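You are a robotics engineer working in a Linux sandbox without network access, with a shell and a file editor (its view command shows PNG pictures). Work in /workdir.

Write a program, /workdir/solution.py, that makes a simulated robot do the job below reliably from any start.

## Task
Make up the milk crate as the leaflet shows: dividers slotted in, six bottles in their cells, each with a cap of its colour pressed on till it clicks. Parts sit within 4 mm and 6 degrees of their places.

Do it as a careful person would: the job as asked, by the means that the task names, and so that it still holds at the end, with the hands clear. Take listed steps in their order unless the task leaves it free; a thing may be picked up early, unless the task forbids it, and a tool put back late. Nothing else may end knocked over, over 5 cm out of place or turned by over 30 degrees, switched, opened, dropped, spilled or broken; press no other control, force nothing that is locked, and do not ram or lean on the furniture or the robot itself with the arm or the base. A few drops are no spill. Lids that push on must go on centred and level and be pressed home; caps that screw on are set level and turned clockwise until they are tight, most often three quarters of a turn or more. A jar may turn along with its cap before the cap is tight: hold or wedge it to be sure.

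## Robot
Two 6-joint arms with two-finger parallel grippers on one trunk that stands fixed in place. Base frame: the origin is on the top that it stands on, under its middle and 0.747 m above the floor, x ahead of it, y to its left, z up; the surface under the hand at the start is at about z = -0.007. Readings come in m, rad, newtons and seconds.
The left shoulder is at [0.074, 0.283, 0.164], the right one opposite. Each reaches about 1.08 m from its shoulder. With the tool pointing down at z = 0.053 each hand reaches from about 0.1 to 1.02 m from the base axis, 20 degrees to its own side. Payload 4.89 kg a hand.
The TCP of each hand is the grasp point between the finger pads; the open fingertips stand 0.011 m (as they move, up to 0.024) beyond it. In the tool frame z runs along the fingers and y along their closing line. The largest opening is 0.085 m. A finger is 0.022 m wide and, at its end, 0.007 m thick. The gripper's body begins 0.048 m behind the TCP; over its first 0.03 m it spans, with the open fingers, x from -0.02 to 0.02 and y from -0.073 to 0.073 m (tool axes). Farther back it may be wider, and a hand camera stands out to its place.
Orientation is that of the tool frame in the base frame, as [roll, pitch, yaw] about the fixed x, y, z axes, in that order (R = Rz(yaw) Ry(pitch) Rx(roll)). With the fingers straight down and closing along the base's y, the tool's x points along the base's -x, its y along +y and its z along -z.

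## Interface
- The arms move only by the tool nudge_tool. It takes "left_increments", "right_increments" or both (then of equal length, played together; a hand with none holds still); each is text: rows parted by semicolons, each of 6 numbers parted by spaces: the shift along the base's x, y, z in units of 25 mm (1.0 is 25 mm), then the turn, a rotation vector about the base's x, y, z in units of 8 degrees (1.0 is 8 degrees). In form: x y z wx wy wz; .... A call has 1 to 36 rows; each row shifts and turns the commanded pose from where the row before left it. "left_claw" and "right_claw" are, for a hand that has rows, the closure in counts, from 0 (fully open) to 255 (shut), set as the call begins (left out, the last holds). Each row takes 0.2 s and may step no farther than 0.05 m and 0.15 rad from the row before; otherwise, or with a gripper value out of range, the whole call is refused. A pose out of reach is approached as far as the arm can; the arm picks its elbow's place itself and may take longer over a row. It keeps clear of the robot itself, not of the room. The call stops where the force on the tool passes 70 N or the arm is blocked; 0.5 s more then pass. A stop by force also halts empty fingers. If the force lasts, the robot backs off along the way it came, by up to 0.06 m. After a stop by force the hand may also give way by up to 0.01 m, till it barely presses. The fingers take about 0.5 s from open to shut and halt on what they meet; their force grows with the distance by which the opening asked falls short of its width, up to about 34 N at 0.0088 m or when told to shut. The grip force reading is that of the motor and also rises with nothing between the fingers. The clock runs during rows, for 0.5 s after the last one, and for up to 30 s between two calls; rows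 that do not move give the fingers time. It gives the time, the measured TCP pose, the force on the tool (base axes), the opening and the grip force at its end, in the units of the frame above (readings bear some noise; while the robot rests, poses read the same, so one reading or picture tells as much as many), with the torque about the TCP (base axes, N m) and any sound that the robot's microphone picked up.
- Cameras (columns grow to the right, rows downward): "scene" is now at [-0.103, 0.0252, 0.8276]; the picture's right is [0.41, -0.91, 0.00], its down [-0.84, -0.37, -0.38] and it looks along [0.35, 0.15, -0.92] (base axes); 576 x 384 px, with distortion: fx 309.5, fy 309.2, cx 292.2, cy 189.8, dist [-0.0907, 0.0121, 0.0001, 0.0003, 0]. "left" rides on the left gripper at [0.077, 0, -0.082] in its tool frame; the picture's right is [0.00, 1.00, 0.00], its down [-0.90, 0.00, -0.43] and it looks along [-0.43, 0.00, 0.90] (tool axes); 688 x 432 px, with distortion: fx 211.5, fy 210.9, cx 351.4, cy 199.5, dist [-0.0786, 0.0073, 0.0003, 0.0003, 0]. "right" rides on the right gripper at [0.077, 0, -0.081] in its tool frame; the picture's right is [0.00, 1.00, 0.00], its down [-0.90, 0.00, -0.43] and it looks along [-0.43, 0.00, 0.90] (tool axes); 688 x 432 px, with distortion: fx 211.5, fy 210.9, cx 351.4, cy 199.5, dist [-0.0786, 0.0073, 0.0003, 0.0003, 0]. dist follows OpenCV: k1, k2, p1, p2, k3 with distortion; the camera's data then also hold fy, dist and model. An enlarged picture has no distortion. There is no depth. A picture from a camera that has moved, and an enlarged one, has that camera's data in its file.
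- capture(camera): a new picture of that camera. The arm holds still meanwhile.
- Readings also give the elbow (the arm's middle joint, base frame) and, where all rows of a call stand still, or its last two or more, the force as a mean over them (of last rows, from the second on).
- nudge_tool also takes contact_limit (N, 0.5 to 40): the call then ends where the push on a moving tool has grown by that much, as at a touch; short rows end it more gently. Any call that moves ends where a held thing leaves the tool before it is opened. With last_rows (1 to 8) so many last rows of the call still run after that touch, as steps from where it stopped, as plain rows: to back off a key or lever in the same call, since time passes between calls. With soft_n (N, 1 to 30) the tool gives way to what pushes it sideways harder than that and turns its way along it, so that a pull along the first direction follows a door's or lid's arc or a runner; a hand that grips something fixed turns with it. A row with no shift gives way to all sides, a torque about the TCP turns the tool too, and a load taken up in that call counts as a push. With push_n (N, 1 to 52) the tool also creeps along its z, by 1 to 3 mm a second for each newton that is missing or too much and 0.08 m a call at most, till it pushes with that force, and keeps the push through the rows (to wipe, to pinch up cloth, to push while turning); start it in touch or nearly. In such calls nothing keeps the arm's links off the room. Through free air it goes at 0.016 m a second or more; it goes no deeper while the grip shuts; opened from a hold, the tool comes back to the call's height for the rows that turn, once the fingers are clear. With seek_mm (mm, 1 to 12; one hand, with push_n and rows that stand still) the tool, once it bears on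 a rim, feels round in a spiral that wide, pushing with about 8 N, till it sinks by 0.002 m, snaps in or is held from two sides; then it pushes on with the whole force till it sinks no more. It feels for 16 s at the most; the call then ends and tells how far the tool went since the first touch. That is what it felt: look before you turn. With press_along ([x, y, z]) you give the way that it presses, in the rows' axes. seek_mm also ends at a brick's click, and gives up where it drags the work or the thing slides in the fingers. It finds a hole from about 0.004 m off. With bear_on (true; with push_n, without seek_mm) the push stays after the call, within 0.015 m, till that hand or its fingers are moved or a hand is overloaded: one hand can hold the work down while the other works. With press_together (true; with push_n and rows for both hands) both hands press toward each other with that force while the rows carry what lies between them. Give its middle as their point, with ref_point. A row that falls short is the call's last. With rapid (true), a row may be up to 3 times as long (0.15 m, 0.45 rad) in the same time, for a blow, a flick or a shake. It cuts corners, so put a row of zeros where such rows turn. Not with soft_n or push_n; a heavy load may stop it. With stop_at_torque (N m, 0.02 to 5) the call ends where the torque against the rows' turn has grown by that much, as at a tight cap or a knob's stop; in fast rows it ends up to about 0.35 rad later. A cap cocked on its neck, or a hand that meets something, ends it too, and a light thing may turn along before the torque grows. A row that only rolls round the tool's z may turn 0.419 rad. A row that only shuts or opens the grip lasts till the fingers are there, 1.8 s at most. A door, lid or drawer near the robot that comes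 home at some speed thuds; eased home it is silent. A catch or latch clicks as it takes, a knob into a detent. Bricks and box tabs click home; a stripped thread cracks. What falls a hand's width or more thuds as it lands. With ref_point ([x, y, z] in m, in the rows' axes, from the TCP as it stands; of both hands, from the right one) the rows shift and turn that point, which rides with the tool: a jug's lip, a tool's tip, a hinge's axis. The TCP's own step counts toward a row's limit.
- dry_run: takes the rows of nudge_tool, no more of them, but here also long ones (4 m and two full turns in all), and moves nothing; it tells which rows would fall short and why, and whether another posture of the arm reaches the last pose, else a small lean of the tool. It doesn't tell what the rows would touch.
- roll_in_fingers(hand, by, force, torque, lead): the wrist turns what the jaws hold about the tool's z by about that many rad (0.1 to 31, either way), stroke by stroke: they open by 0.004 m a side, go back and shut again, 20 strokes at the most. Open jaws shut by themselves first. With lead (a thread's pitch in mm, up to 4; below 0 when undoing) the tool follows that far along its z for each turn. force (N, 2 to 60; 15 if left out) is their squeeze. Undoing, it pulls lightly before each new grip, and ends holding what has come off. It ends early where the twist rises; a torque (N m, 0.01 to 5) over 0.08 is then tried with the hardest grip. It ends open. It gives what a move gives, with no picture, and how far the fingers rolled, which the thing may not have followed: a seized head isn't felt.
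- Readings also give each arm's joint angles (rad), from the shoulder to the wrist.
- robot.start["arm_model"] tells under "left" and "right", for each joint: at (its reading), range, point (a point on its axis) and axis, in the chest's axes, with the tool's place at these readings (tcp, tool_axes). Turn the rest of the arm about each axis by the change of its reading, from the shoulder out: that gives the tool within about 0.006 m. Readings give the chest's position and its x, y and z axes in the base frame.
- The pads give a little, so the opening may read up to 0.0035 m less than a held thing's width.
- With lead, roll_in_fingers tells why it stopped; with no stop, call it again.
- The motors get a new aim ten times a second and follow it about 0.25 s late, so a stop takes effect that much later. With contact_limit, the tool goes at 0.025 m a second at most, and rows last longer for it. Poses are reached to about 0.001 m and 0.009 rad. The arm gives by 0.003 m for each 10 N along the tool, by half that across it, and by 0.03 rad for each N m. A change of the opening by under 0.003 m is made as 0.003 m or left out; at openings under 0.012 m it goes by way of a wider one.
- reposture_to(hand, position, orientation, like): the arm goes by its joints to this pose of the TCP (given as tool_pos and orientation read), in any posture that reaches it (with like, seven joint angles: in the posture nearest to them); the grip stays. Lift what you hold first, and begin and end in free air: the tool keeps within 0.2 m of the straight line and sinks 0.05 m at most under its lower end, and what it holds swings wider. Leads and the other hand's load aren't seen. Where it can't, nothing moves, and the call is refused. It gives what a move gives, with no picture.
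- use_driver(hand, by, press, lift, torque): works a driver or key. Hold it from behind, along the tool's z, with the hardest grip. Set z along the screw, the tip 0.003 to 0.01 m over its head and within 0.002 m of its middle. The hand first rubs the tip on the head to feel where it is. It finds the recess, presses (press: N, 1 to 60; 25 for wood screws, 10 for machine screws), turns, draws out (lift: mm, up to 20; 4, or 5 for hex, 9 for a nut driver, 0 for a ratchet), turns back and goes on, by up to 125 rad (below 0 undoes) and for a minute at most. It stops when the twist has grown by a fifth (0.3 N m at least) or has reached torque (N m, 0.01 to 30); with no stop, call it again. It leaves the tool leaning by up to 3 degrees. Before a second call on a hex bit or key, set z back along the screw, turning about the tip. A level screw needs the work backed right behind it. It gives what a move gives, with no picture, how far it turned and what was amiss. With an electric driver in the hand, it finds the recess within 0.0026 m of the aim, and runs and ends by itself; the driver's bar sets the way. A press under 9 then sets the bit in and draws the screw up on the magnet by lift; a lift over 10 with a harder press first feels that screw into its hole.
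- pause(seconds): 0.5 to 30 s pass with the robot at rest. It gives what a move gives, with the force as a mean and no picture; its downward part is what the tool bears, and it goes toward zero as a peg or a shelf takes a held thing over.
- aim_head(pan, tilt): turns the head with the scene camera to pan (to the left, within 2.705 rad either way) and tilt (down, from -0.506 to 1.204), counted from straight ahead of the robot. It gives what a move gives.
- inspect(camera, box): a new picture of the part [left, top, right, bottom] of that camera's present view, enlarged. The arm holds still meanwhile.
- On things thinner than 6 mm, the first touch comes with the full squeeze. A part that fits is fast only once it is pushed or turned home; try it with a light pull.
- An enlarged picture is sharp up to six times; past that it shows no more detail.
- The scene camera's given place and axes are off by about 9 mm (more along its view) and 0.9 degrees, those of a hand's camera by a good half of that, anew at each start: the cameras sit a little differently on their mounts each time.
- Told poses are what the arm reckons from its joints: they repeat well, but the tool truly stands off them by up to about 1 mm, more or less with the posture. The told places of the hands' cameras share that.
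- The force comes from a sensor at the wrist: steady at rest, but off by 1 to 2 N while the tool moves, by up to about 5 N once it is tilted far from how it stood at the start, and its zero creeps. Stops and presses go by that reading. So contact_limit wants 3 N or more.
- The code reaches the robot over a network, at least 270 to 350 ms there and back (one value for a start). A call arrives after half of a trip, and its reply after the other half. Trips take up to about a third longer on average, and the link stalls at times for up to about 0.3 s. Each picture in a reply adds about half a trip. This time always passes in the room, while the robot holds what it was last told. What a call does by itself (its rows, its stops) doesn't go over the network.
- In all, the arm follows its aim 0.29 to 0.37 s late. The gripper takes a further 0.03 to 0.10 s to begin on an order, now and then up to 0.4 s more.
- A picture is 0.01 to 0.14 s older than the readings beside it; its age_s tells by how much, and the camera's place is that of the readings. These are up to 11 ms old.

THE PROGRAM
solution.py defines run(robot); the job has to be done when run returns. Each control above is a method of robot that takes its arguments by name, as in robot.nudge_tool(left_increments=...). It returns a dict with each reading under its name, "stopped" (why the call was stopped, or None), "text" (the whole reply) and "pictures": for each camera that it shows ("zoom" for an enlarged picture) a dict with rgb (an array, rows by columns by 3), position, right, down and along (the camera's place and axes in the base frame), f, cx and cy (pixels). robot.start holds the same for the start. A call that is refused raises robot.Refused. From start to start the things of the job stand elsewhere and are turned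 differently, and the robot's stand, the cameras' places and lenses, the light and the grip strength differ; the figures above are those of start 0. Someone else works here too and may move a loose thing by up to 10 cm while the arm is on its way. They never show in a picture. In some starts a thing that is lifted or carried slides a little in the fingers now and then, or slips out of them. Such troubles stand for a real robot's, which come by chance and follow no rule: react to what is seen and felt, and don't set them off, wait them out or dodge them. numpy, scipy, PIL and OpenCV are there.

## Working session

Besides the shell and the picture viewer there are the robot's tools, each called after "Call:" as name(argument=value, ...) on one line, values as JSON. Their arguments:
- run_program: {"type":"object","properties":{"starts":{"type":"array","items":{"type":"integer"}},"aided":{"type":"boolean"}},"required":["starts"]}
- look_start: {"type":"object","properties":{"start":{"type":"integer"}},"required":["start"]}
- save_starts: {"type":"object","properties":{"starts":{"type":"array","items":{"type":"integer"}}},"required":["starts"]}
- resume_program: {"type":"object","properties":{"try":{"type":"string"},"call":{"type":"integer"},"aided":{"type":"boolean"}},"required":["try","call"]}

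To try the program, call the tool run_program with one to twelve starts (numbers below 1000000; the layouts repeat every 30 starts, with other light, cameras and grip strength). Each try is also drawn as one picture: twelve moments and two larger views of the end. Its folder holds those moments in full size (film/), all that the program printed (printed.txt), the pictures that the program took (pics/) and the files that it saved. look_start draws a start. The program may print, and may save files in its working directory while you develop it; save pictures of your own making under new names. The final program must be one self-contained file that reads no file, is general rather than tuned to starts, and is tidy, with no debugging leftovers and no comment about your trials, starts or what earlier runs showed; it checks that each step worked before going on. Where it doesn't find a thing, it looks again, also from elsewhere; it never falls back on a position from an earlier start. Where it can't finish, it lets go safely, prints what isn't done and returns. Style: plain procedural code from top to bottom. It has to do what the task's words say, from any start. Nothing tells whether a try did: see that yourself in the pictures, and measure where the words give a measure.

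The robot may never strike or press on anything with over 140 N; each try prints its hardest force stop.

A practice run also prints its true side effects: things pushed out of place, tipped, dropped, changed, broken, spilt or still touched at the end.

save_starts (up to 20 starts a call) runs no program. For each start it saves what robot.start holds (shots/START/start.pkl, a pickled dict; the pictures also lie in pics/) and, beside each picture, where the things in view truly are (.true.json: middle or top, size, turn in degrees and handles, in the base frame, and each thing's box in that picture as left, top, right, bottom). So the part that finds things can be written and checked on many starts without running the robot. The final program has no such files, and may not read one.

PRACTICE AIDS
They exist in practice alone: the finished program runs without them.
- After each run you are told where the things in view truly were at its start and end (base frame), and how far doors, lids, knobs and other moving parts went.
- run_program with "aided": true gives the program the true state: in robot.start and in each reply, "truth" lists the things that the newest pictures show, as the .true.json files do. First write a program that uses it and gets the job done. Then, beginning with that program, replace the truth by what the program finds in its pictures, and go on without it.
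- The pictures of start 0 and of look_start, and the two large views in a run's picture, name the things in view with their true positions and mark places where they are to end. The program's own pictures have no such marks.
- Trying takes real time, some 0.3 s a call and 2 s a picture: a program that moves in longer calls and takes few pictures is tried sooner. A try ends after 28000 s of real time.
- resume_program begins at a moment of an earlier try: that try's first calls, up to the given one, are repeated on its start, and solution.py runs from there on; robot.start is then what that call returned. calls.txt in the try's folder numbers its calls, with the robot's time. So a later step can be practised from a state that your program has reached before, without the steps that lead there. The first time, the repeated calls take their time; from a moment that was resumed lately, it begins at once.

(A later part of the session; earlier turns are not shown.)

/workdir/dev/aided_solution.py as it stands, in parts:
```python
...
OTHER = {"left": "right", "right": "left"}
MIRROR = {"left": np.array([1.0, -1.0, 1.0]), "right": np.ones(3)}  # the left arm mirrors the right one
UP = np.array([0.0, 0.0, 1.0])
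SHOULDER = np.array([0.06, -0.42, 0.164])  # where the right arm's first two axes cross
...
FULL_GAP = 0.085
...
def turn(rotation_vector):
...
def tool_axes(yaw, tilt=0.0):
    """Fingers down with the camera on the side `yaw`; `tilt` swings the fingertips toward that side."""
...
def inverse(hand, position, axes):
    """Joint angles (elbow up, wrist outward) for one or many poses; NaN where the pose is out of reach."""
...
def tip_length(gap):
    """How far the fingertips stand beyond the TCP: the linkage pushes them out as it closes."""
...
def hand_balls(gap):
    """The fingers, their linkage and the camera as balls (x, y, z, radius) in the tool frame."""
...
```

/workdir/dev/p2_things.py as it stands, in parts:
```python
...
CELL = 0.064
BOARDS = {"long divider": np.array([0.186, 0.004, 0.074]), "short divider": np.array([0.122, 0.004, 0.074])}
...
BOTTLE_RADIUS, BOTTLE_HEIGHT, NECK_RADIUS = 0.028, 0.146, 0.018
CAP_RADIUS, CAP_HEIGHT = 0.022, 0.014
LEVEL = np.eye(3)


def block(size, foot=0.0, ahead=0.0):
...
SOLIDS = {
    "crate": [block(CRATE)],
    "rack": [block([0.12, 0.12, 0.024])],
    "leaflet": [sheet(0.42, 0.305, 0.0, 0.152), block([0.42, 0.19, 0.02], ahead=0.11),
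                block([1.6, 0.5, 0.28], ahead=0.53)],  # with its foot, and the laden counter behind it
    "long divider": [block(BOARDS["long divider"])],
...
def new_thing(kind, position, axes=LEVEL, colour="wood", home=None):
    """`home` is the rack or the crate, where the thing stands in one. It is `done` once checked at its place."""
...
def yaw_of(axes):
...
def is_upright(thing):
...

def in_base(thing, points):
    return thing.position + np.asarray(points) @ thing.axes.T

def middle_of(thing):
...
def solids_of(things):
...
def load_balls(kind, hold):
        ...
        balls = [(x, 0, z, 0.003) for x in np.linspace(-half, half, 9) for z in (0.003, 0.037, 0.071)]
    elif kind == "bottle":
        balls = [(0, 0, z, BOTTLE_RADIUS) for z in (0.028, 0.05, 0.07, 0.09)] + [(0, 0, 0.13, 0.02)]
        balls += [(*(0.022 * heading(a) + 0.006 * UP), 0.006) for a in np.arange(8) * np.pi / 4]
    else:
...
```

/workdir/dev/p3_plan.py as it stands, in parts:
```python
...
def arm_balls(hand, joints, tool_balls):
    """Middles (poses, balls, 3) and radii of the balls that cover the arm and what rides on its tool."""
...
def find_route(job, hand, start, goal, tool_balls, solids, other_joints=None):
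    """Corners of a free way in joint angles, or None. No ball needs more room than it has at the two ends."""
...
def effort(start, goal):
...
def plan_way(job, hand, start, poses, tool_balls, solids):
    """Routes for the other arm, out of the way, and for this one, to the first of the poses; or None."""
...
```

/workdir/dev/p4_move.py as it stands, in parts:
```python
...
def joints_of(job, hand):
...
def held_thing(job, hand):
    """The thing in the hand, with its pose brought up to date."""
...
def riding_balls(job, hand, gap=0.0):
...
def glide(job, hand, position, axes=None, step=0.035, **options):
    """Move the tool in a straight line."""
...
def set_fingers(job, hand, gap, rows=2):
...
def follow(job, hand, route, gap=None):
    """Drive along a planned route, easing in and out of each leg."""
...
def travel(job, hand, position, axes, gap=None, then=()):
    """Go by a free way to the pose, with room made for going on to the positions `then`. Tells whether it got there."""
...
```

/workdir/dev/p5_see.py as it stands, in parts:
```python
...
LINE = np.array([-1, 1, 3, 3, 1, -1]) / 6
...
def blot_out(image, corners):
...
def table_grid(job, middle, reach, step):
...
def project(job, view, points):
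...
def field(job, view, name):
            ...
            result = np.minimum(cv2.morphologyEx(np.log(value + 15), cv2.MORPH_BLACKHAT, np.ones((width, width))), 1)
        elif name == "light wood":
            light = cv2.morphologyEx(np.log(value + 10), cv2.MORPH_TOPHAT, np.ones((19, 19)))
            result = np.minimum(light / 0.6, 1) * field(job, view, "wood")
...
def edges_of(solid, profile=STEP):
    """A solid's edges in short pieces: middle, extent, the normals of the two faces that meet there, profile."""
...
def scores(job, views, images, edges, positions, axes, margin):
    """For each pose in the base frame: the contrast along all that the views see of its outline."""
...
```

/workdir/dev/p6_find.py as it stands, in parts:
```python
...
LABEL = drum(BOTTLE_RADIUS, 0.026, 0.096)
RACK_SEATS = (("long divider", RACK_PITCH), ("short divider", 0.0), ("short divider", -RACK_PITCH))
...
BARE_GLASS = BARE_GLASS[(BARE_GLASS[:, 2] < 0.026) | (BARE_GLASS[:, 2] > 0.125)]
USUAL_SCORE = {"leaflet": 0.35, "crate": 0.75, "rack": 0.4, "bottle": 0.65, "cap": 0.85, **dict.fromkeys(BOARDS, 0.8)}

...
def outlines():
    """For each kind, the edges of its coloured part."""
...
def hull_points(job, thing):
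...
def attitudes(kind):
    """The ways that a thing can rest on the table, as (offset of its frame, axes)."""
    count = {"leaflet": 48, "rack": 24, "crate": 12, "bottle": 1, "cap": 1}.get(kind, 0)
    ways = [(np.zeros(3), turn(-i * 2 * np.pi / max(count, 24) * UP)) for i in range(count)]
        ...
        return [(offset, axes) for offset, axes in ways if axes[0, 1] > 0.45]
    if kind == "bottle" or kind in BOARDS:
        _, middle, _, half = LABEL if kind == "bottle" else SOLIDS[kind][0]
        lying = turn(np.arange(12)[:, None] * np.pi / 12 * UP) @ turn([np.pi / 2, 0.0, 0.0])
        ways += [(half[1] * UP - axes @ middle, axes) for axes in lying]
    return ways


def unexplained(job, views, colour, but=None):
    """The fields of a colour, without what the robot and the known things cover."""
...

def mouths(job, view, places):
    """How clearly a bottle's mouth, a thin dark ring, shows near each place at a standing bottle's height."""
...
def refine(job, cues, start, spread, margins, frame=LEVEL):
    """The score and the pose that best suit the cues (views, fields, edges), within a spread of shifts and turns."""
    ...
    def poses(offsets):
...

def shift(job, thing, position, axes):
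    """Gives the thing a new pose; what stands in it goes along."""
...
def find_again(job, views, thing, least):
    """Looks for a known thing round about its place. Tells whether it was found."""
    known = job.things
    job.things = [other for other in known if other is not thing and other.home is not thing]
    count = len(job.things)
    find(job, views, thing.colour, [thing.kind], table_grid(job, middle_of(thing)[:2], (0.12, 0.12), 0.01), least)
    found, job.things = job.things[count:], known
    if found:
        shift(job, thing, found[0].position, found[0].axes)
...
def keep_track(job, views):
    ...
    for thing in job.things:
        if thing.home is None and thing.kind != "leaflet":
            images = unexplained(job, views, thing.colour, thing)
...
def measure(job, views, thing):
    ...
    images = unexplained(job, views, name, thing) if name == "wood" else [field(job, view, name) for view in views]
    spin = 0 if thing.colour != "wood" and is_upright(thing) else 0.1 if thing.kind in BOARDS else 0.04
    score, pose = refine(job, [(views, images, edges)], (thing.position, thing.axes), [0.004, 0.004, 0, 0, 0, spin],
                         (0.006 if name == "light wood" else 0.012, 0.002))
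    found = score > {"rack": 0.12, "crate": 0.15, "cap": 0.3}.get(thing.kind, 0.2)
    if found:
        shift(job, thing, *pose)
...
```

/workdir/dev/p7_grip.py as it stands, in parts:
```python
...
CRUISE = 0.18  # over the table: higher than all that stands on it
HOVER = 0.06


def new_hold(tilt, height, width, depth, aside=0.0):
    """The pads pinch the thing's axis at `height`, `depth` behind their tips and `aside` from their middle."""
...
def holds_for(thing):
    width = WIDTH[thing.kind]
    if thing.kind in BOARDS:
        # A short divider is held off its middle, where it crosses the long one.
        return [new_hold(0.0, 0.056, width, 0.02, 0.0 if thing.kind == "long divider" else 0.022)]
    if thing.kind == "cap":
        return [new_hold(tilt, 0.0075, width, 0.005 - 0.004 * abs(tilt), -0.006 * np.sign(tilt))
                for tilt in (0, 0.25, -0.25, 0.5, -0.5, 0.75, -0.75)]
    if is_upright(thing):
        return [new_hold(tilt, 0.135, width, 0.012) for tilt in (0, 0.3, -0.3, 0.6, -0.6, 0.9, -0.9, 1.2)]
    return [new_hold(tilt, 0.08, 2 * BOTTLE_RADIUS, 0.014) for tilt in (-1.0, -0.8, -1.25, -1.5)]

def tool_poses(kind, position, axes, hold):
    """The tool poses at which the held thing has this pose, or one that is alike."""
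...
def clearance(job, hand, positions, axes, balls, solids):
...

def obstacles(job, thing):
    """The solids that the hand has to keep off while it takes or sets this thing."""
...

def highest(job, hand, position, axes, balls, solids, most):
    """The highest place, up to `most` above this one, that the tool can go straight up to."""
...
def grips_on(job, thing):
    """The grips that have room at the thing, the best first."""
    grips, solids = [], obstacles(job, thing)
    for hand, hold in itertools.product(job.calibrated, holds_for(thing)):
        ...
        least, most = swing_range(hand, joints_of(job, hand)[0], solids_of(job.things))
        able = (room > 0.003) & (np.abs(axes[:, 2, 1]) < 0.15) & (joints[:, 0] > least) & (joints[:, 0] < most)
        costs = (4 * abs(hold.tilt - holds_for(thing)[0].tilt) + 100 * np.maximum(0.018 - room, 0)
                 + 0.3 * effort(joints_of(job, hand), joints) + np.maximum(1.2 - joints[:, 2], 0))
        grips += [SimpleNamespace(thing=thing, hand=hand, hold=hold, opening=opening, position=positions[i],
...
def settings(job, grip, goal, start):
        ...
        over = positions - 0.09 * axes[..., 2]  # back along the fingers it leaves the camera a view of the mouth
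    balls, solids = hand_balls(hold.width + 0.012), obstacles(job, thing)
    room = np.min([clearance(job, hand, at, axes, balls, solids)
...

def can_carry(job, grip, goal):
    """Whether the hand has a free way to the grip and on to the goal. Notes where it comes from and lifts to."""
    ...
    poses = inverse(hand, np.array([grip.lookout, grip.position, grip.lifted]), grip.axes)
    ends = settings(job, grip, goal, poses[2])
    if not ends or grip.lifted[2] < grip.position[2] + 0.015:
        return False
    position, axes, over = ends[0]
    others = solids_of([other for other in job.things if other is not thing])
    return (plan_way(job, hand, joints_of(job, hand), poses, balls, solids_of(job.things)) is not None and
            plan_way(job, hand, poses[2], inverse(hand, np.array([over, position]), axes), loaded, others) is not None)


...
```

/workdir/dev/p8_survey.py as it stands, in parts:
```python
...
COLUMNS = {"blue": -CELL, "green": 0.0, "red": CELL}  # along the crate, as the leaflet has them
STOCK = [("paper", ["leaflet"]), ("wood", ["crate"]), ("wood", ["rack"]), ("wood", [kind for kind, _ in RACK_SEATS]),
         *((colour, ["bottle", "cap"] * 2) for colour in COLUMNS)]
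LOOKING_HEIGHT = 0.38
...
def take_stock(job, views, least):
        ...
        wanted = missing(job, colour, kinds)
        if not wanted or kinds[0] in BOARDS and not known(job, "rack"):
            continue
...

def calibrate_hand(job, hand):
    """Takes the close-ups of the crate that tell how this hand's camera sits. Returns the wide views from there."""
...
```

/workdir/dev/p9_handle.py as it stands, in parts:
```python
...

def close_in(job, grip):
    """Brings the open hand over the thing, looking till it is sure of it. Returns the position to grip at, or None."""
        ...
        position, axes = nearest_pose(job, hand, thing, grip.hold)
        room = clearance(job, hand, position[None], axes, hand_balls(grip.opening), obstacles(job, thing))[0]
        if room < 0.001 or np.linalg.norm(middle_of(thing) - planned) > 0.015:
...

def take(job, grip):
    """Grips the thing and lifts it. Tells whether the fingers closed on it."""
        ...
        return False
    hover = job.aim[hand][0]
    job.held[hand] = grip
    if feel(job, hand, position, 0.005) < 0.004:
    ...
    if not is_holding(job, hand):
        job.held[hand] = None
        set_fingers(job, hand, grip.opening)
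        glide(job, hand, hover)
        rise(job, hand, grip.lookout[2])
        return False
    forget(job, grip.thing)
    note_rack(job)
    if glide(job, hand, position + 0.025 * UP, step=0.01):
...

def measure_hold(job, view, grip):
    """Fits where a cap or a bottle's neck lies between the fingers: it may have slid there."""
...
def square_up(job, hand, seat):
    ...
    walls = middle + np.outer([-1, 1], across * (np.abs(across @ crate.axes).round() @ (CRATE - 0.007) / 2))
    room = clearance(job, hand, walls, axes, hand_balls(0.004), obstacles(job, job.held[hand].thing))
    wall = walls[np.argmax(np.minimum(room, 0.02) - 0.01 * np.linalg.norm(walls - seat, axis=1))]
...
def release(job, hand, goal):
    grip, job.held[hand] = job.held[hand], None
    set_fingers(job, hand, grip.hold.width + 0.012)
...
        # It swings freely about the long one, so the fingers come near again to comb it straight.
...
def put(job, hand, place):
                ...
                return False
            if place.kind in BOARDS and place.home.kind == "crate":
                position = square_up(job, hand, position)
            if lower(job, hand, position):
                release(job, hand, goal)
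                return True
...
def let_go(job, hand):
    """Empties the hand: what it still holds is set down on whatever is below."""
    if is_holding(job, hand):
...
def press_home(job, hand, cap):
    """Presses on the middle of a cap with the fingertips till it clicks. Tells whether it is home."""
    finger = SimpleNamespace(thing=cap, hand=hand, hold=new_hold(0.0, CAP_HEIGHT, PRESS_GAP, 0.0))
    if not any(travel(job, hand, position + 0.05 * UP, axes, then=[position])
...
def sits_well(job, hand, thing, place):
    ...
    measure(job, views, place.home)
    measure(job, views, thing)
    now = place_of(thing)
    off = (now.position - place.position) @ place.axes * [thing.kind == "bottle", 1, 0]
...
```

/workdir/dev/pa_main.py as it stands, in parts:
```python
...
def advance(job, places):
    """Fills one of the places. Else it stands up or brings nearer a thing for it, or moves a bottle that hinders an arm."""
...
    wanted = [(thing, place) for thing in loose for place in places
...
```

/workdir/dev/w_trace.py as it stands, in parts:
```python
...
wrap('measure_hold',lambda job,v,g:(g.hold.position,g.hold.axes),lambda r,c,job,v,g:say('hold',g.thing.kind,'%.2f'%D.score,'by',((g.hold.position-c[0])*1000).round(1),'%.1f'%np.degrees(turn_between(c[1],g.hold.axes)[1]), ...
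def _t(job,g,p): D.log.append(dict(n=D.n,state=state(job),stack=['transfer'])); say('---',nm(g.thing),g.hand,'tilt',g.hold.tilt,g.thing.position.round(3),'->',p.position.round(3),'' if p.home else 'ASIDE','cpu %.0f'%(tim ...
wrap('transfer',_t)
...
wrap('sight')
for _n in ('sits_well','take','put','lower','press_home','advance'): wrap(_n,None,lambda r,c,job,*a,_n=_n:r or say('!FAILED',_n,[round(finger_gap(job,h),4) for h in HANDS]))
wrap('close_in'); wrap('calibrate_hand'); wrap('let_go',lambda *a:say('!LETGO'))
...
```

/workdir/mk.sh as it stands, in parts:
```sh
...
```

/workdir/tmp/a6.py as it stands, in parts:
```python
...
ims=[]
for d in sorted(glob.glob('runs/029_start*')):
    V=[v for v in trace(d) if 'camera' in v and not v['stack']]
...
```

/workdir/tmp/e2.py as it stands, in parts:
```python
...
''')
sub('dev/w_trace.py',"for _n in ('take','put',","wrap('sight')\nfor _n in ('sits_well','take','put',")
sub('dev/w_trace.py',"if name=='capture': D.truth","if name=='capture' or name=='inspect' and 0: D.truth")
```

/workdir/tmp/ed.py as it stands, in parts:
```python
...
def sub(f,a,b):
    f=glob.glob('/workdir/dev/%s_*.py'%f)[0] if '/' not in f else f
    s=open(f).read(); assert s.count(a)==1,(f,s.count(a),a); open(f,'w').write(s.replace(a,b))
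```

View /workdir/tmp/m1.png

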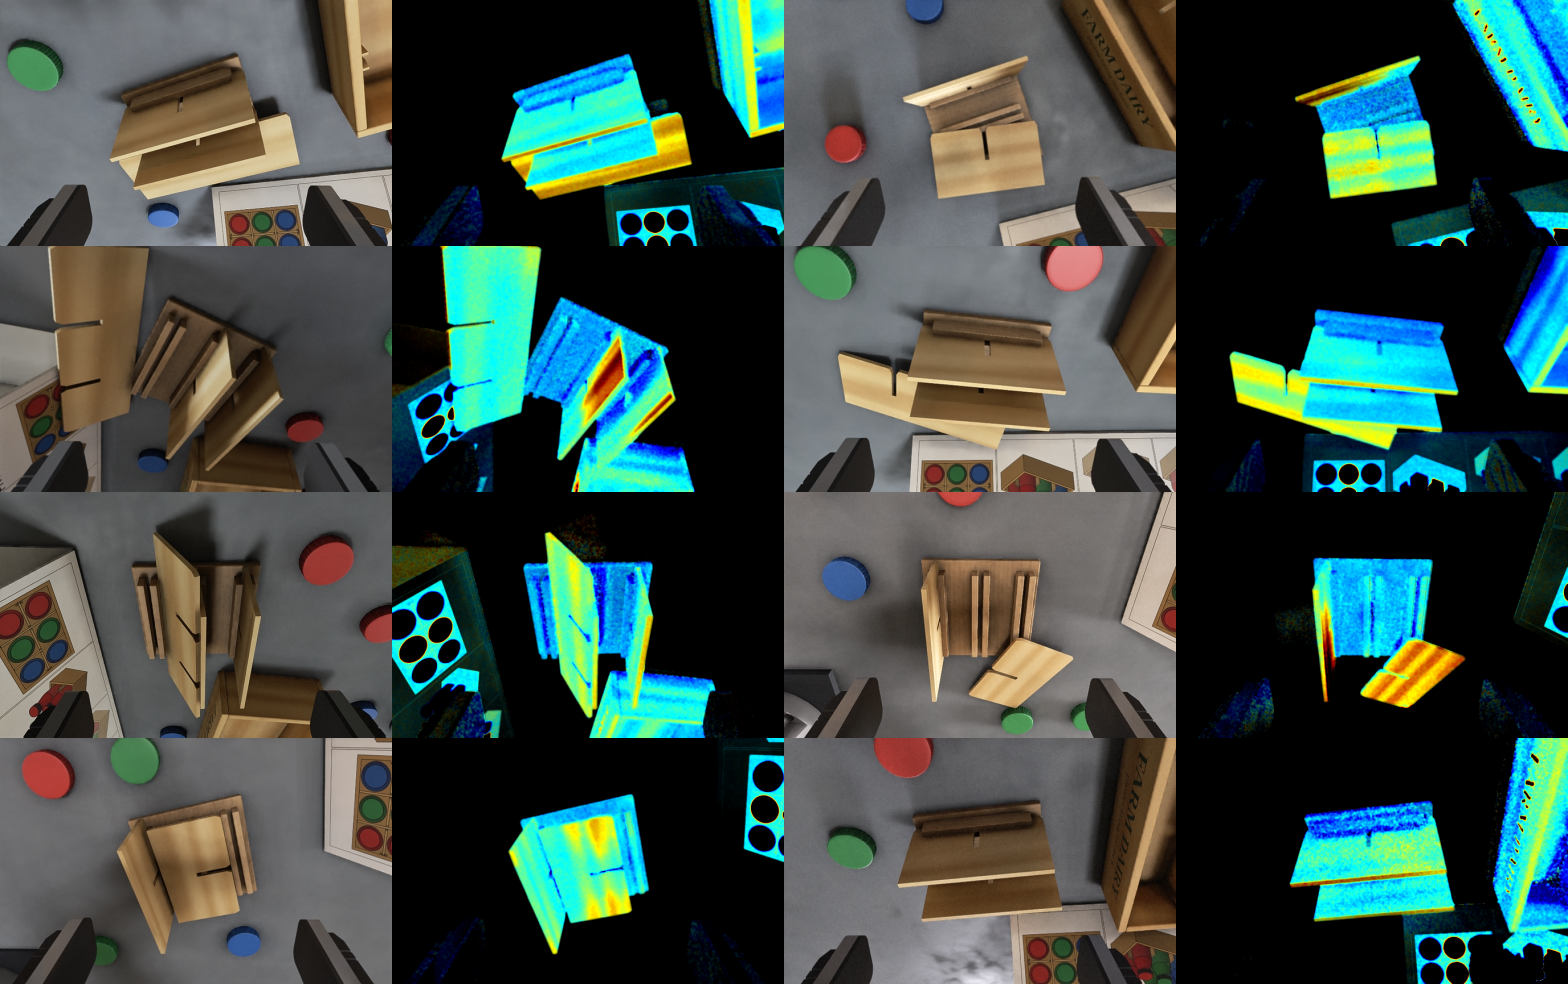

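```bash
cd /workdir && cat > tmp/a8.py <<'E'
import sys,time; sys.path.insert(0,'tmp')
import dv; dv.allparts(); from dv import *
def ply(job,view):
    rgb = cv2.GaussianBlur(view.rgb.astype(np.float32), (0, 0), 0.7) * job.gains[view.camera]
    y=rgb@np.float32([-.4,1,-.6]); im=(np.clip(y/Y,0,1)*field(job,view,'wood')+view.hidden).astype(np.float32)
    for t in job.things:
        if t.kind not in('rack','leaflet'): blot_out(im,project(job,view,hull_points(job,t)))
    return im
Y=float(sys.argv[1]); NV=int(sys.argv[2]); Z=int(sys.argv[3]); ims=[]
for d in sorted(glob.glob('runs/029_start*')):
    V=[v for v in trace(d) if 'camera' in v and not v['stack']]
    R=[restore(d,v) for v in V[Z::2][:NV]]; job=R[0][0]; views=[r[1] for r in R]
    kind=missing(job,'wood',[k for k,_ in RACK_SEATS])[0]; E=job.outlines[kind]; t0=time.time()
    images=[ply(job,v) for v in views]; places=table_grid(job,known(job,'rack').position[:2],(.12,.12),.015); found=[]
    for yaw in np.arange(12)*np.pi/12:
        for lean in np.arange(-2,4)*np.pi/6:
            A=turn(yaw*UP)@turn([lean,0,0]); off=(0.02+0.025*np.cos(lean)**2)*UP-A@[0,0,.037]
            m=scores(job,views,images,E,places+off,A,.018); i=np.argmax(m); found.append((m[i],places[i]+off,A))
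    found.sort(key=lambda f:-f[0]); fits=[]
    for m,p,A in found[:8]: fits.append(refine(job,[(views,images,E)],(p,A),[.008]*3+[.15]*3,(.015,.002)))
    s,(p,A)=max(fits,key=lambda f:f[0]); c=p+A@[0,0,.037]
    T=min([t for t in V[0]['truth'] if kind in t['name']],key=lambda t:np.linalg.norm(t['centre']-c))
    slots=np.concatenate([edges_of((False,np.array([x,0,z]),LEVEL,np.array([.0002,.0002,.0175])),LINE) for x,z in ([(0,.0185)] if 'short' in kind else [(-.032,.0555),(.032,.0555)])])
    A2=A@turn([np.pi,0,0]); sl=[-scores(job,views,images,slots,(c-a@[0,0,.037])[None],a,.008)[0] for a in (A,A2)]
    print(d[-3:],kind,np.round([f[0] for f in fits],2),((c-T['centre'])*1000).round(1),'tilt',T['tilt'],round(np.degrees(np.arccos((A,A2)[np.argmax(sl)][2,2]))),'yaw',T['yaw']%180,round(np.degrees(yaw_of(A))%180),np.round(sl,2),'%.0fs'%(time.time()-t0))
    ims+=[cv2.resize(x,(392,246),interpolation=cv2.INTER_AREA) for x in (draw(job,views[0],views[0].rgb.copy(),E,p,A),np.repeat((np.nan_to_num(images[0],nan=.2)*255).astype(np.uint8)[...,None],3,2))]
grid(ims,4)
E
python tmp/a8.py 20 4 0 & python tmp/a8.py 20 4 1 > tmp/o1.txt; wait; cat tmp/o1.txt
```

```text
188 long divider [0.41 0.41 0.41 0.41 0.41 0.41 0.41 0.41] [ 0.2  0.3 -0.8] tilt 90 90 yaw 111.0 111 [-0.93 -0.34] 4s
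193 short divider [0.3 0.3 0.3 0.3 0.3 0.3 0.3 0.3] [-0.7 -0.1 -0.2] tilt 90 91 yaw 97.0 97 [-0.41 -0.75] 4s
194 long divider [0.2 0.2 0.2 0.2 0.2 0.2 0.2 0.2] [-0.8 -0.8 -0.6] tilt 53 51 yaw 76.0 76 [-0.24 -0.45] 4s
196 short divider [0.06 0.06 0.18 0.18 0.07 0.18 0.09 0.09] [ 0.3 -1.1 -0.9] tilt 0 0 yaw 97.0 97 [-0.38 -0.49] 4s
197 long divider [0.44 0.44 0.44 0.44 0.44 0.44 0.44 0.44] [ 0.3 -0.2 -0.5] tilt 89 87 yaw 79.0 79 [-0.5  -0.99] 4s
199 long divider [0.22 0.1  0.09 0.09 0.22 0.08 0.22 0.22] [-0.1 -0.4 -1.4] tilt 28 27 yaw 90.0 90 [-0.27 -0.51] 4s
200 short divider [0.39 0.39 0.39 0.39 0.39 0.39 0.39 0.39] [-0.3 -0.3 -1. ] tilt 96 97 yaw 63.0 63 [-0.89 -0.62] 4s
201 short divider [0.29 0.29 0.29 0.29 0.29 0.29 0.29 0.29] [-1.4 -1.8  0.8] tilt 90 91 yaw 104.0 104 [-0.72 -0.43] 4s
188 long divider [0.69 0.69 0.69 0.69 0.69 0.69 0.69 0.69] [0.4 0.6 0.6] tilt 90 89 yaw 111.0 111 [-0.27 -0.94] 4s
193 short divider [0.57 0.57 0.57 0.57 0.57 0.57 0.57 0.57] [-0.5  0.2  1. ] tilt 90 91 yaw 97.0 97 [-0.34 -0.84] 4s
194 long divider [0.33 0.33 0.33 0.33 0.33 0.33 0.33 0.33] [-1.1 -1.2  0.3] tilt 53 52 yaw 76.0 76 [-0.23 -0.49] 4s
196 short divider [0.13 0.11 0.15 0.4  0.11 0.4  0.4  0.15] [0.3 0.3 0.3] tilt 0 0 yaw 97.0 97 [-0.54 -0.69] 4s
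197 long divider [0.66 0.66 0.66 0.66 0.66 0.66 0.66 0.66] [0.3 0.2 0.3] tilt 89 89 yaw 79.0 79 [-0.97 -0.39] 4s
199 long divider [0.33 0.12 0.11 0.33 0.12 0.18 0.33 0.3 ] [-0.  -0.5 -0.8] tilt 28 27 yaw 90.0 90 [-0.23 -0.48] 4s
200 short divider [0.62 0.62 0.62 0.62 0.62 0.62 0.62 0.62] [0.3 0.  0. ] tilt 96 96 yaw 63.0 63 [-0.89 -0.5 ] 4s
201 short divider [0.47 0.47 0.47 0.47 0.47 0.47 0.47 0.47] [-0.5 -1.7  1.5] tilt 90 91 yaw 104.0 104 [-0.72 -0.23] 4s
```

```bash
cd /workdir
cat > tmp/e4.py <<'E'
import sys; sys.path.insert(0,'tmp')
from ed import sub
def span(f,a,b,new):
    import glob
    f=glob.glob('dev/%s_*.py'%f)[0]; s=open(f).read(); i=s.index(a); j=s.index(b,i) if b else len(s); open(f,'w').write(s[:i]+new+s[j:])
sub('p5','''        elif name == "light wood":
''','''        elif name == "plywood":  # the dividers are lighter and yellower than the rack
            result = np.clip(rgb @ [-0.02, 0.05, -0.03], 0, 1) * field(job, view, "wood")
        elif name == "light wood":
''')
sub('p6',', "cap": 0.85, **dict.fromkeys(BOARDS, 0.8)}',''', "cap": 0.85}
SLOTS = {"long divider": [(-CELL / 2, 0.0, 0.0555), (CELL / 2, 0.0, 0.0555)], "short divider": [(0.0, 0.0, 0.0185)]}''')
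sub('p6','"bottle": 1, "cap": 1}.get(kind, 0)','"bottle": 1, "cap": 1}[kind]')
sub('p6','''    if kind == "bottle" or kind in BOARDS:
        _, middle, _, half = LABEL if kind == "bottle" else SOLIDS[kind][0]
        lying = turn(np.arange(12)[:, None] * np.pi / 12 * UP) @ turn([np.pi / 2, 0.0, 0.0])
        ways += [(half[1] * UP - axes @ middle, axes) for axes in lying]
''','''    if kind == "bottle":
        ways += [(BOTTLE_RADIUS * UP - axes @ LABEL[1], axes) for axes in HALF_CIRCLE @ ON_ITS_SIDE]
''')
sub('p2','LEVEL = np.eye(3)\n','''LEVEL, ON_ITS_SIDE, UPSIDE_DOWN = turn(np.outer([0, np.pi / 2, np.pi], [1, 0, 0]))
HALF_CIRCLE = turn(np.outer(np.arange(12) * np.pi / 12, UP))
''')
span('p6','def unexplained(','def mouths(','''def unexplained(job, views, colour, *but):
    """The fields of a colour, without what the robot and the known things cover, but for these and what is in them."""
    images = [field(job, view, colour) + view.hidden for view in views]
    for thing in job.things:
        if not any(other is thing or other is thing.home and colour == "wood" for other in but):
            for view, image in zip(views, images):
                blot_out(image, project(job, view, hull_points(job, thing)))
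    return images


''')
sub('p6','def shift(job','''def find_board(job, views, board, reach):
    """Finds a fallen divider round about its place, however it lies or leans. Tells whether it was found."""
    images = unexplained(job, views, "plywood", board, known(job, "rack"), known(job, "leaflet"))
    cue, middle = (views, images, job.outlines[board.kind]), SOLIDS[board.kind][0][1]
    places, guesses = table_grid(job, middle_of(board)[:2], (reach, reach), 0.015), []
    for spin, lean in itertools.product(HALF_CIRCLE, np.arange(-2, 4) * np.pi / 6):
        axes = spin @ turn([lean, 0.0, 0.0])
        positions = places + (0.016 + 0.028 * np.cos(lean) ** 2) * UP - axes @ middle
        merit = scores(job, *cue, positions, axes, 0.018)
        guesses.append((merit.max(), (positions[np.argmax(merit)], axes)))
    fits = [refine(job, [cue], pose, [0.008] * 3 + [0.15] * 3, (0.015, 0.002))
            for _, pose in sorted(guesses, key=lambda guess: -guess[0])[:12]]
    score, (position, axes) = max(fits, key=lambda fit: fit[0])
    if score < 0.13:
        return False
    slots = np.concatenate([edges_of((False, np.array(slot), LEVEL, np.array([0.0002, 0.0002, 0.0175])), LINE)
                            for slot in SLOTS[board.kind]])
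    board.position, board.axes = min([(position, axes), (position + 2 * axes @ middle, axes @ UPSIDE_DOWN)],
                                     key=lambda pose: scores(job, views, images, slots, pose[0][None], pose[1], 0.008))
    return True


def shift(job''')
sub('p6','''    known = job.things
    job.things = [other for other in known if''','''    things = job.things
    job.things = [other for other in things if''')
sub('p6','job.things[count:], known','job.things[count:], things')
sub('p6','thing.home is None and thing.kind != "leaflet"','thing.home is None and thing.kind not in ("leaflet", *BOARDS)')
sub('p6','''    spin = 0 if thing.colour != "wood" and is_upright(thing) else 0.1 if thing.kind in BOARDS else 0.04
    score, pose = refine(job, [(views, images, edges)], (thing.position, thing.axes), [0.004, 0.004, 0, 0, 0, spin],
                         (0.006 if name == "light wood" else 0.012, 0.002))
    found = score > {"rack": 0.12, "crate": 0.15, "cap": 0.3}.get(thing.kind, 0.2)
''','''    if thing.kind in BOARDS:
        freedom = [0, 0.004, 0, 0, 0, 0.1], (0.006, 0.002), thing.axes
    else:
        is_round = thing.colour != "wood" and abs(thing.axes[2, 2]) > 0.9
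        freedom = [0.004, 0.004, 0, 0, 0, 0 if is_round else 0.04], (0.012, 0.002)
    score, pose = refine(job, [(views, images, edges)], (thing.position, thing.axes), *freedom)
    found = score > {"rack": 0.12, "crate": 0.15, "cap": 0.3}.get(thing.kind, 0.22)
''')
# grips
span('p7','def new_hold(','def tool_poses(','''def new_hold(pinch, width, depth, tilt=0.0, cost=0.0, attitude=None):
    """The pads pinch this point of the thing, `depth` behind their tips. With an attitude it is only a makeshift."""
    axes = tool_axes(0.0, tilt).T @ (LEVEL if attitude is None else attitude)
    return SimpleNamespace(position=(tip_length(width) - depth) * UP - axes @ pinch, axes=axes, width=width, cost=cost,
                           makeshift=attitude is not None)


def usual_hold(kind, tilt=0.0):
    if kind in BOARDS:
        # A short divider is held off its middle, where it crosses the long one.
        return new_hold([0.0 if kind == "long divider" else -0.022, 0.0, 0.056], WIDTH[kind], 0.02)
    if kind == "bottle":
        return new_hold(0.135 * UP, WIDTH[kind], 0.012, tilt, 4 * abs(tilt))
    pinch = 0.0075 * UP + 0.006 * np.sign(tilt) * tool_axes(0.0, tilt)[:, 0]
    return new_hold(pinch, WIDTH[kind], 0.005 - 0.004 * abs(tilt), tilt, 4 * abs(tilt))


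def holds_for(thing):
    if is_fallen_board(thing):
        length, thickness, height = BOARDS[thing.kind]
        end = length / 2 - 0.013
        by_edges = [new_hold([x, 0.0, height / 2], height, depth, 0.0, 3 - 200 * depth + 10 * abs(x), ON_ITS_SIDE)
                    for x in np.linspace(-end, end, 8) for depth in (0.008, 0.002)]
        by_end = [new_hold([-end, 0.0, height / 2 + 0.025 * np.cos(swing)], thickness, 0.01, 0.0, 2, turn([0, swing, 0]))
                  for swing in (0.6, 1.0, np.pi / 2, np.pi - 1.0, np.pi - 0.6, np.pi)]
        return [usual_hold(thing.kind)] + by_edges + by_end
    if thing.kind in BOARDS:
        return [usual_hold(thing.kind)]
    if thing.kind == "cap" and not is_upright(thing):
        return [new_hold(0.0065 * UP, WIDTH["cap"], 0.005 - 0.012 * abs(tilt), tilt, 4 * abs(tilt), UPSIDE_DOWN)
                for tilt in (0, 0.25, -0.25, 0.5, -0.5)]
    if thing.kind == "cap":
        return [usual_hold("cap", tilt) for tilt in (0, 0.25, -0.25, 0.5, -0.5, 0.75, -0.75)]
    if is_upright(thing):
        return [usual_hold("bottle", tilt) for tilt in (0, 0.3, -0.3, 0.6, -0.6, 0.9, -0.9, 1.2)]
    return [new_hold(0.08 * UP, 2 * BOTTLE_RADIUS, 0.014, tilt, 4 * abs(tilt + 1)) for tilt in (-1, -0.8, -1.25, -1.5)]


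''')
sub('p2','def in_base(','''def is_fallen_board(thing):
    return thing.kind in BOARDS and thing.home is None


def in_base(''')
span('p7','def obstacles(','def highest(','''def obstacles(job, thing, home):
    """The solids that the hand has to keep off while it takes this thing out of a home, or sets it in."""
    others = [other for other in job.things if other is not thing]
    if thing.kind not in BOARDS:
        return solids_of(others)
    if home:
        return solids_of([other for other in others if other is not home and other.home is not home])
    # The fingertips have to come down to what a fallen divider lies on.
    beds = [block([3.0, 3.0, 0.1], job.table - 0.1), *solids_of([other for other in others if other.kind == "rack"])]
    return (solids_of([other for other in others if other.kind != "rack"]) +
            [(is_round, middle - 0.005 * UP, axes, half) for is_round, middle, axes, half in beds])


''')
sub('p7','grips, solids = [], obstacles(job, thing)','grips, solids = [], obstacles(job, thing, thing.home)')
sub('p7','''        able = (room > 0.003) & (np.abs(axes[:, 2, 1]) < 0.15) & (joints[:, 0] > least) & (joints[:, 0] < most)
        costs = (4 * abs(hold.tilt - holds_for(thing)[0].tilt) + 100 * np.maximum(0.018 - room, 0)
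''','''        level = (np.abs(axes[:, 2, 1]) < 0.15) | (thing.kind in BOARDS)
        able = (room > 0.003) & level & (joints[:, 0] > least) & (joints[:, 0] < most)
        costs = (hold.cost + 100 * np.maximum(0.018 - room, 0)
''')
sub('p7','hand_balls(hold.width + 0.012), obstacles(job, thing)','hand_balls(hold.width + 0.011), obstacles(job, thing, goal.home)')
sub('p7','hand_balls(grip.opening), obstacles(job, thing)','hand_balls(grip.opening), obstacles(job, thing, thing.home)')
sub('p7','def can_carry(','''def meetings(job, grip, start):
    """Ways to pass the held thing to the other hand in the air: the giver's tool pose and the taker's grip."""
    thing, hands, holds = grip.thing, (grip.hand, OTHER[grip.hand]), (grip.hold, usual_hold(grip.thing.kind))
    gaps, solids = (grip.opening, holds[1].width + 0.022), obstacles(job, thing, None)
    chance, count = np.random.default_rng(0), 3000
    places = chance.normal([0.28, 0.0, 0.38], [0.07, 0.12, 0.05], (count, 3))
    attitude = Rotation.from_quat(chance.normal(size=(count, 4))).as_matrix()
    spins = np.pi * chance.integers(2, size=count) + (0 if thing.kind in BOARDS else np.pi / 2)
    axes = [attitude @ holds[0].axes.T, attitude @ turn(spins[:, None] * UP) @ holds[1].axes.T]
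    positions = [places - a @ hold.position for a, hold in zip(axes, holds)]
    room = np.min([clearance(job, hand, p - back * a[..., 2], a, hand_balls(gap), solids)
                   for hand, p, a, gap in zip(hands, positions, axes, gaps) for back in (0, STAND_OFF)], 0)
    joints, ways = [inverse(*pose) for pose in zip(hands, positions, axes)], []
    for i in np.flatnonzero(room > 0.04):
        (first, first_radii, _), (second, second_radii, _) = (
            arm_balls(hand, q[i], hand_balls(gap)) for hand, q, gap in zip(hands, joints, gaps))
        apart = np.min(np.linalg.norm(first[0][:, None] - second[0], axis=2) - first_radii[:, None] - second_radii)
        if apart > 0.008:
            cost = effort(start, joints[0][i]) + effort(joints_of(job, hands[1]), joints[1][i]) - 50 * min(apart, 0.03)
            ways.append((positions[0][i], axes[0][i], SimpleNamespace(
                thing=thing, hand=hands[1], hold=holds[1], opening=gaps[1], position=positions[1][i], axes=axes[1][i],
                cost=cost + abs(joints[0][i, 4] - np.pi / 2) + abs(joints[1][i, 4] - np.pi / 2))))
    return sorted(ways, key=lambda way: way[2].cost)


def can_carry(''')
sub('p7','HOVER = 0.06\n','HOVER, STAND_OFF = 0.06, 0.13  # back along the fingers: from a thing at rest, and from one in the other hand\n')
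sub('p7','''    ends = settings(job, grip, goal, poses[2])
    if not ends or grip.lifted[2] < grip.position[2] + 0.015:
        return False
    position, axes, over = ends[0]
    others = solids_of([other for other in job.things if other is not thing])
    return (plan_way(job, hand, joints_of(job, hand), poses, balls, solids_of(job.things)) is not None and
            plan_way(job, hand, poses[2], inverse(hand, np.array([over, position]), axes), loaded, others) is not None)
''','''    ends = meetings(job, grip, poses[2]) if grip.hold.makeshift else settings(job, grip, goal, poses[2])
    if (not ends or grip.lifted[2] < grip.position[2] + 0.015 or
            plan_way(job, hand, joints_of(job, hand), poses, balls, solids_of(job.things)) is None):
        return False
    if grip.hold.makeshift:
        return OTHER[hand] in job.calibrated
    position, axes, over = ends[0]
    others = solids_of([other for other in job.things if other is not thing])
    return plan_way(job, hand, poses[2], inverse(hand, np.array([over, position]), axes), loaded, others) is not None
''')
# survey
sub('p8','''("wood", ["rack"]), ("wood", [kind for kind, _ in RACK_SEATS]),
''','''("wood", ["rack"]),
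''')
sub('p8','''if not wanted or kinds[0] in BOARDS and not known(job, "rack"):''','''if not wanted:''')
sub('p8','def calibrate_hand(','''def trace_board(job, board):
    """Looks at a fallen divider from several sides to learn how it lies. Tells whether it was found."""
    spot, views = np.r_[middle_of(board)[:2], job.table + 0.03], []
    hands = sorted(job.calibrated, key=lambda hand: np.linalg.norm(spot - SHOULDER * MIRROR[hand]))
    for yaw, tilt in ((1.6, 0.0), (2.3, -0.3), (np.pi, 0.4), (4.0, -0.3), (4.7, 0.0), (0.0, -0.2)):
        axes = tool_axes(yaw, tilt)
        hand = next((hand for hand in hands if travel(job, hand, spot - axes @ [-0.045, 0, 0.17], axes, FULL_GAP)), None)
        if hand:
            views.append(look(job, hand))
    return bool(views) and any(find_board(job, views, board, reach) for reach in (0.15, 0.3))


def calibrate_hand(''')
# handle
span('p9','def close_in(','def take(','''def lose(job, thing):
    """Gives up what was known of a thing's pose, and looks round."""
    forget(job, thing)
    if thing.kind in BOARDS:
        job.things.append(new_thing(thing.kind, np.r_[middle_of(thing)[:2], job.table], ON_ITS_SIDE))
        note_rack(job)
    search(job)


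def close_in(job, grip):
    """Brings the open hand over the thing, looking till it is sure of it. Returns the position to grip at, or None."""
    hand, thing = grip.hand, grip.thing
    if is_fallen_board(thing):
        return grip.position if glide(job, hand, grip.position - HOVER * grip.axes[:, 2], grip.axes) else None
    planned = middle_of(thing)
    for looks in range(5):
        before, views = middle_of(thing), [look(job, hand)]
        keep_track(job, views)
        if not measure(job, views, thing.home if thing.kind in BOARDS else thing):
            lose(job, thing)
            return None
        position, axes = nearest_pose(job, hand, thing, grip.hold)
        room = clearance(job, hand, position[None], axes, hand_balls(grip.opening), obstacles(job, thing, thing.home))
        if (room[0] < 0.001 or np.linalg.norm(middle_of(thing) - planned) > 0.015 or
                not glide(job, hand, position - HOVER * axes[:, 2], axes)):
            break
        if looks and np.linalg.norm(middle_of(thing) - before) < 0.003:
            return position
    rise(job, hand, grip.lookout[2])
    return None


def pinch(job, grip, position):
    """Goes on to the position and shuts the fingers. If they don't close on the thing, they open and come back."""
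    hand, start = grip.hand, job.aim[grip.hand][0]
    job.held[hand] = grip
    if feel(job, hand, position, 0.005) < 0.004:
        set_fingers(job, hand, 0.0, 3)
    if not is_holding(job, hand):
        job.held[hand] = None
        set_fingers(job, hand, grip.opening)
        glide(job, hand, start)
    return job.held[hand] is not None


''')
span('p9','    hover = job.aim[hand][0]\n','    forget(job, grip.thing)\n    note_rack','''    if not pinch(job, grip, position):
        rise(job, hand, grip.lookout[2])
        lose(job, grip.thing)
        return False
''')
sub('p9','def measure_hold(','''def hand_over(job, grip):
    """Passes a thing from a makeshift hold to the other hand, which takes it rightly. Tells whether that worked."""
    giver, taker = grip.hand, OTHER[grip.hand]
    for position, axes, second in meetings(job, grip, joints_of(job, giver))[:6]:
        if not is_holding(job, giver) or not travel(job, giver, position, axes):
            continue
        ready = inverse(taker, second.position - STAND_OFF * second.axes[:, 2], second.axes)
        route = find_route(job, taker, joints_of(job, taker), ready, riding_balls(job, taker, second.opening),
                           solids_of(job.things + [held_thing(job, giver)]), joints_of(job, giver))
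        if route is not None and follow(job, taker, route, second.opening) and pinch(job, second, second.position):
            job.held[giver] = None
            set_fingers(job, giver, grip.opening)
            glide(job, giver, position - STAND_OFF * axes[:, 2], step=0.02)
            return True
    return False


def measure_hold(''')
sub('p9','obstacles(job, job.held[hand].thing))','obstacles(job, job.held[hand].thing, crate))')
sub('p9','''    set_fingers(job, hand, grip.hold.width + 0.012)
    if goal.kind == "short divider" and goal.home.kind == "crate":''','''    set_fingers(job, hand, grip.hold.width + 0.011)
    if goal.kind == "short divider" and goal.home is known(job, "crate"):''')
sub('p9','place.kind in BOARDS and place.home.kind == "crate"','place.kind in BOARDS and place.home is known(job, "crate")')
sub('p9','''            if lower(job, hand, position):
''','''            if lower(job, hand, position) or place.home and place.kind not in BOARDS and not is_holding(job, hand):
''')
sub('p9','hold=new_hold(0.0, CAP_HEIGHT, PRESS_GAP, 0.0))','hold=new_hold(CAP_HEIGHT * UP, PRESS_GAP, 0.0))')
span('p9','    measure(job, views, thing)\n    now',None,'''    found, now = measure(job, views, thing), place_of(thing)
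    return (found and np.linalg.norm(now.position - place.position) < 0.0045 and
            abs(yaw_of(place.axes.T @ now.axes)) < 0.07)


def transfer(job, grip, place):
    hand, thing, origin = grip.hand, grip.thing, place_of(grip.thing)
    if not take(job, grip):
        return
    if grip.hold.makeshift and hand_over(job, grip):
        hand = OTHER[hand]
    if not job.held[hand].hold.makeshift and put(job, hand, place):
        if place.home:
            thing.done = press_home(job, hand, thing) if thing.kind == "cap" else sits_well(job, hand, thing, place)
    elif not any(put(job, hand, spot) for spot in free_spots(job, thing)[:2 * is_upright(origin)] + [origin]):
        lose(job, let_go(job, hand))


''')
sub('p9','''    """Empties the hand: what it still holds is set down on whatever is below."""''','''    """Empties the hand: if it still holds its thing, that is set down on whatever is below. Returns the thing."""''')
sub('p9','''    job.held[hand] = None
    rise(job, hand, job.table + 0.3)
''','''    thing, job.held[hand] = held_thing(job, hand), None
    rise(job, hand, job.table + 0.3)
    return thing
''')
sub('pa','''    loose = [thing for thing in job.things if not thing.done]''','''    loose = [thing for thing in job.things if not thing.done and (not is_fallen_board(thing) or trace_board(job, thing))]''')
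W='dev/w_trace.py'
sub(W,"'tilt',g.hold.tilt,","'cost %.1f'%g.hold.cost,'!MAKESHIFT %.3f'%g.hold.width if g.hold.makeshift else '',")
sub(W,"for _n in ('sits_well',","wrap('find_board',None,lambda r,c,job,v,b,reach:say('!BOARD',r,len(v),middle_of(b).round(3),round(np.degrees(np.arccos(b.axes[2,2]))),err(b)))\nwrap('trace_board')\nfor _n in ('pinch','hand_over','sits_well',")
E
python tmp/e4.py && sh mk.sh dev/w_trace.py && cat > tmp/a9.py <<'E'
import sys,time; sys.path.insert(0,'tmp')
import dv; dv.allparts(); from dv import *
for d in sorted(glob.glob('runs/029_start*')):
    V=[v for v in trace(d) if 'camera' in v and not v['stack']]
    R=[restore(d,v) for v in V[0::2]]; job=R[-1][0]; views=[r[1] for r in R]
    kind=missing(job,'wood',[k for k,_ in RACK_SEATS])[0]; t0=time.time()
    b=new_thing(kind,known(job,'rack').position,ON_ITS_SIDE); job.things.append(b)
    ok=find_board(job,views,b,.15); t1=time.time()
    G=grips_on(job,b); c=choose_grip(job,[(b,steps_left(job)[0][0])])
    print(d[-3:],ok,len(G),'%.0f %.0f s'%(t1-t0,time.time()-t1),end=' ')
    if c: g=c[0]; print(g.hand,g.hold.makeshift,g.hold.width,g.hold.position,'%.1f %.1f'%(g.hold.cost,g.cost),g.axes[:,2],g.hold.makeshift and len(meetings(job,g,inverse(g.hand,g.lifted,g.axes))))
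    else: print(None)
E
python tmp/a9.py
```

```text
188 True 8 8 1 s right True 0.074 [-0.08   -0.037   0.0072] 2.2 3.6 [-0.0104  0.0018 -0.9999] 72
193 True 12 10 3 s right True 0.074 [-0.0343 -0.037   0.0072] 1.7 3.6 [-0.0266  0.0022 -0.9996] 22
194 True 2 8 2 s right True 0.004 [0.0007 0.     0.1095] 2.0 3.9 [-0.2071  0.9381 -0.2776] 22
196 True 8 8 1 s right False 0.004 [0.022  0.     0.0609] 0.0 1.7 [ 0.0258  0.0288 -0.9993] False
197 True 9 8 2 s right True 0.074 [-0.0571 -0.037   0.0072] 2.0 3.3 [ 0.0016  0.2362 -0.9717] 64
199 True 1 8 1 s right True 0.004 [0.0007 0.     0.1095] 2.0 3.3 [ 0.253   0.8383 -0.483 ] 42
200 True 22 11 2 s right True 0.074 [-0.048  -0.037   0.0072] 1.9 3.3 [-0.0205  0.2483 -0.9685] 48
201 True 0 11 0 s None
```

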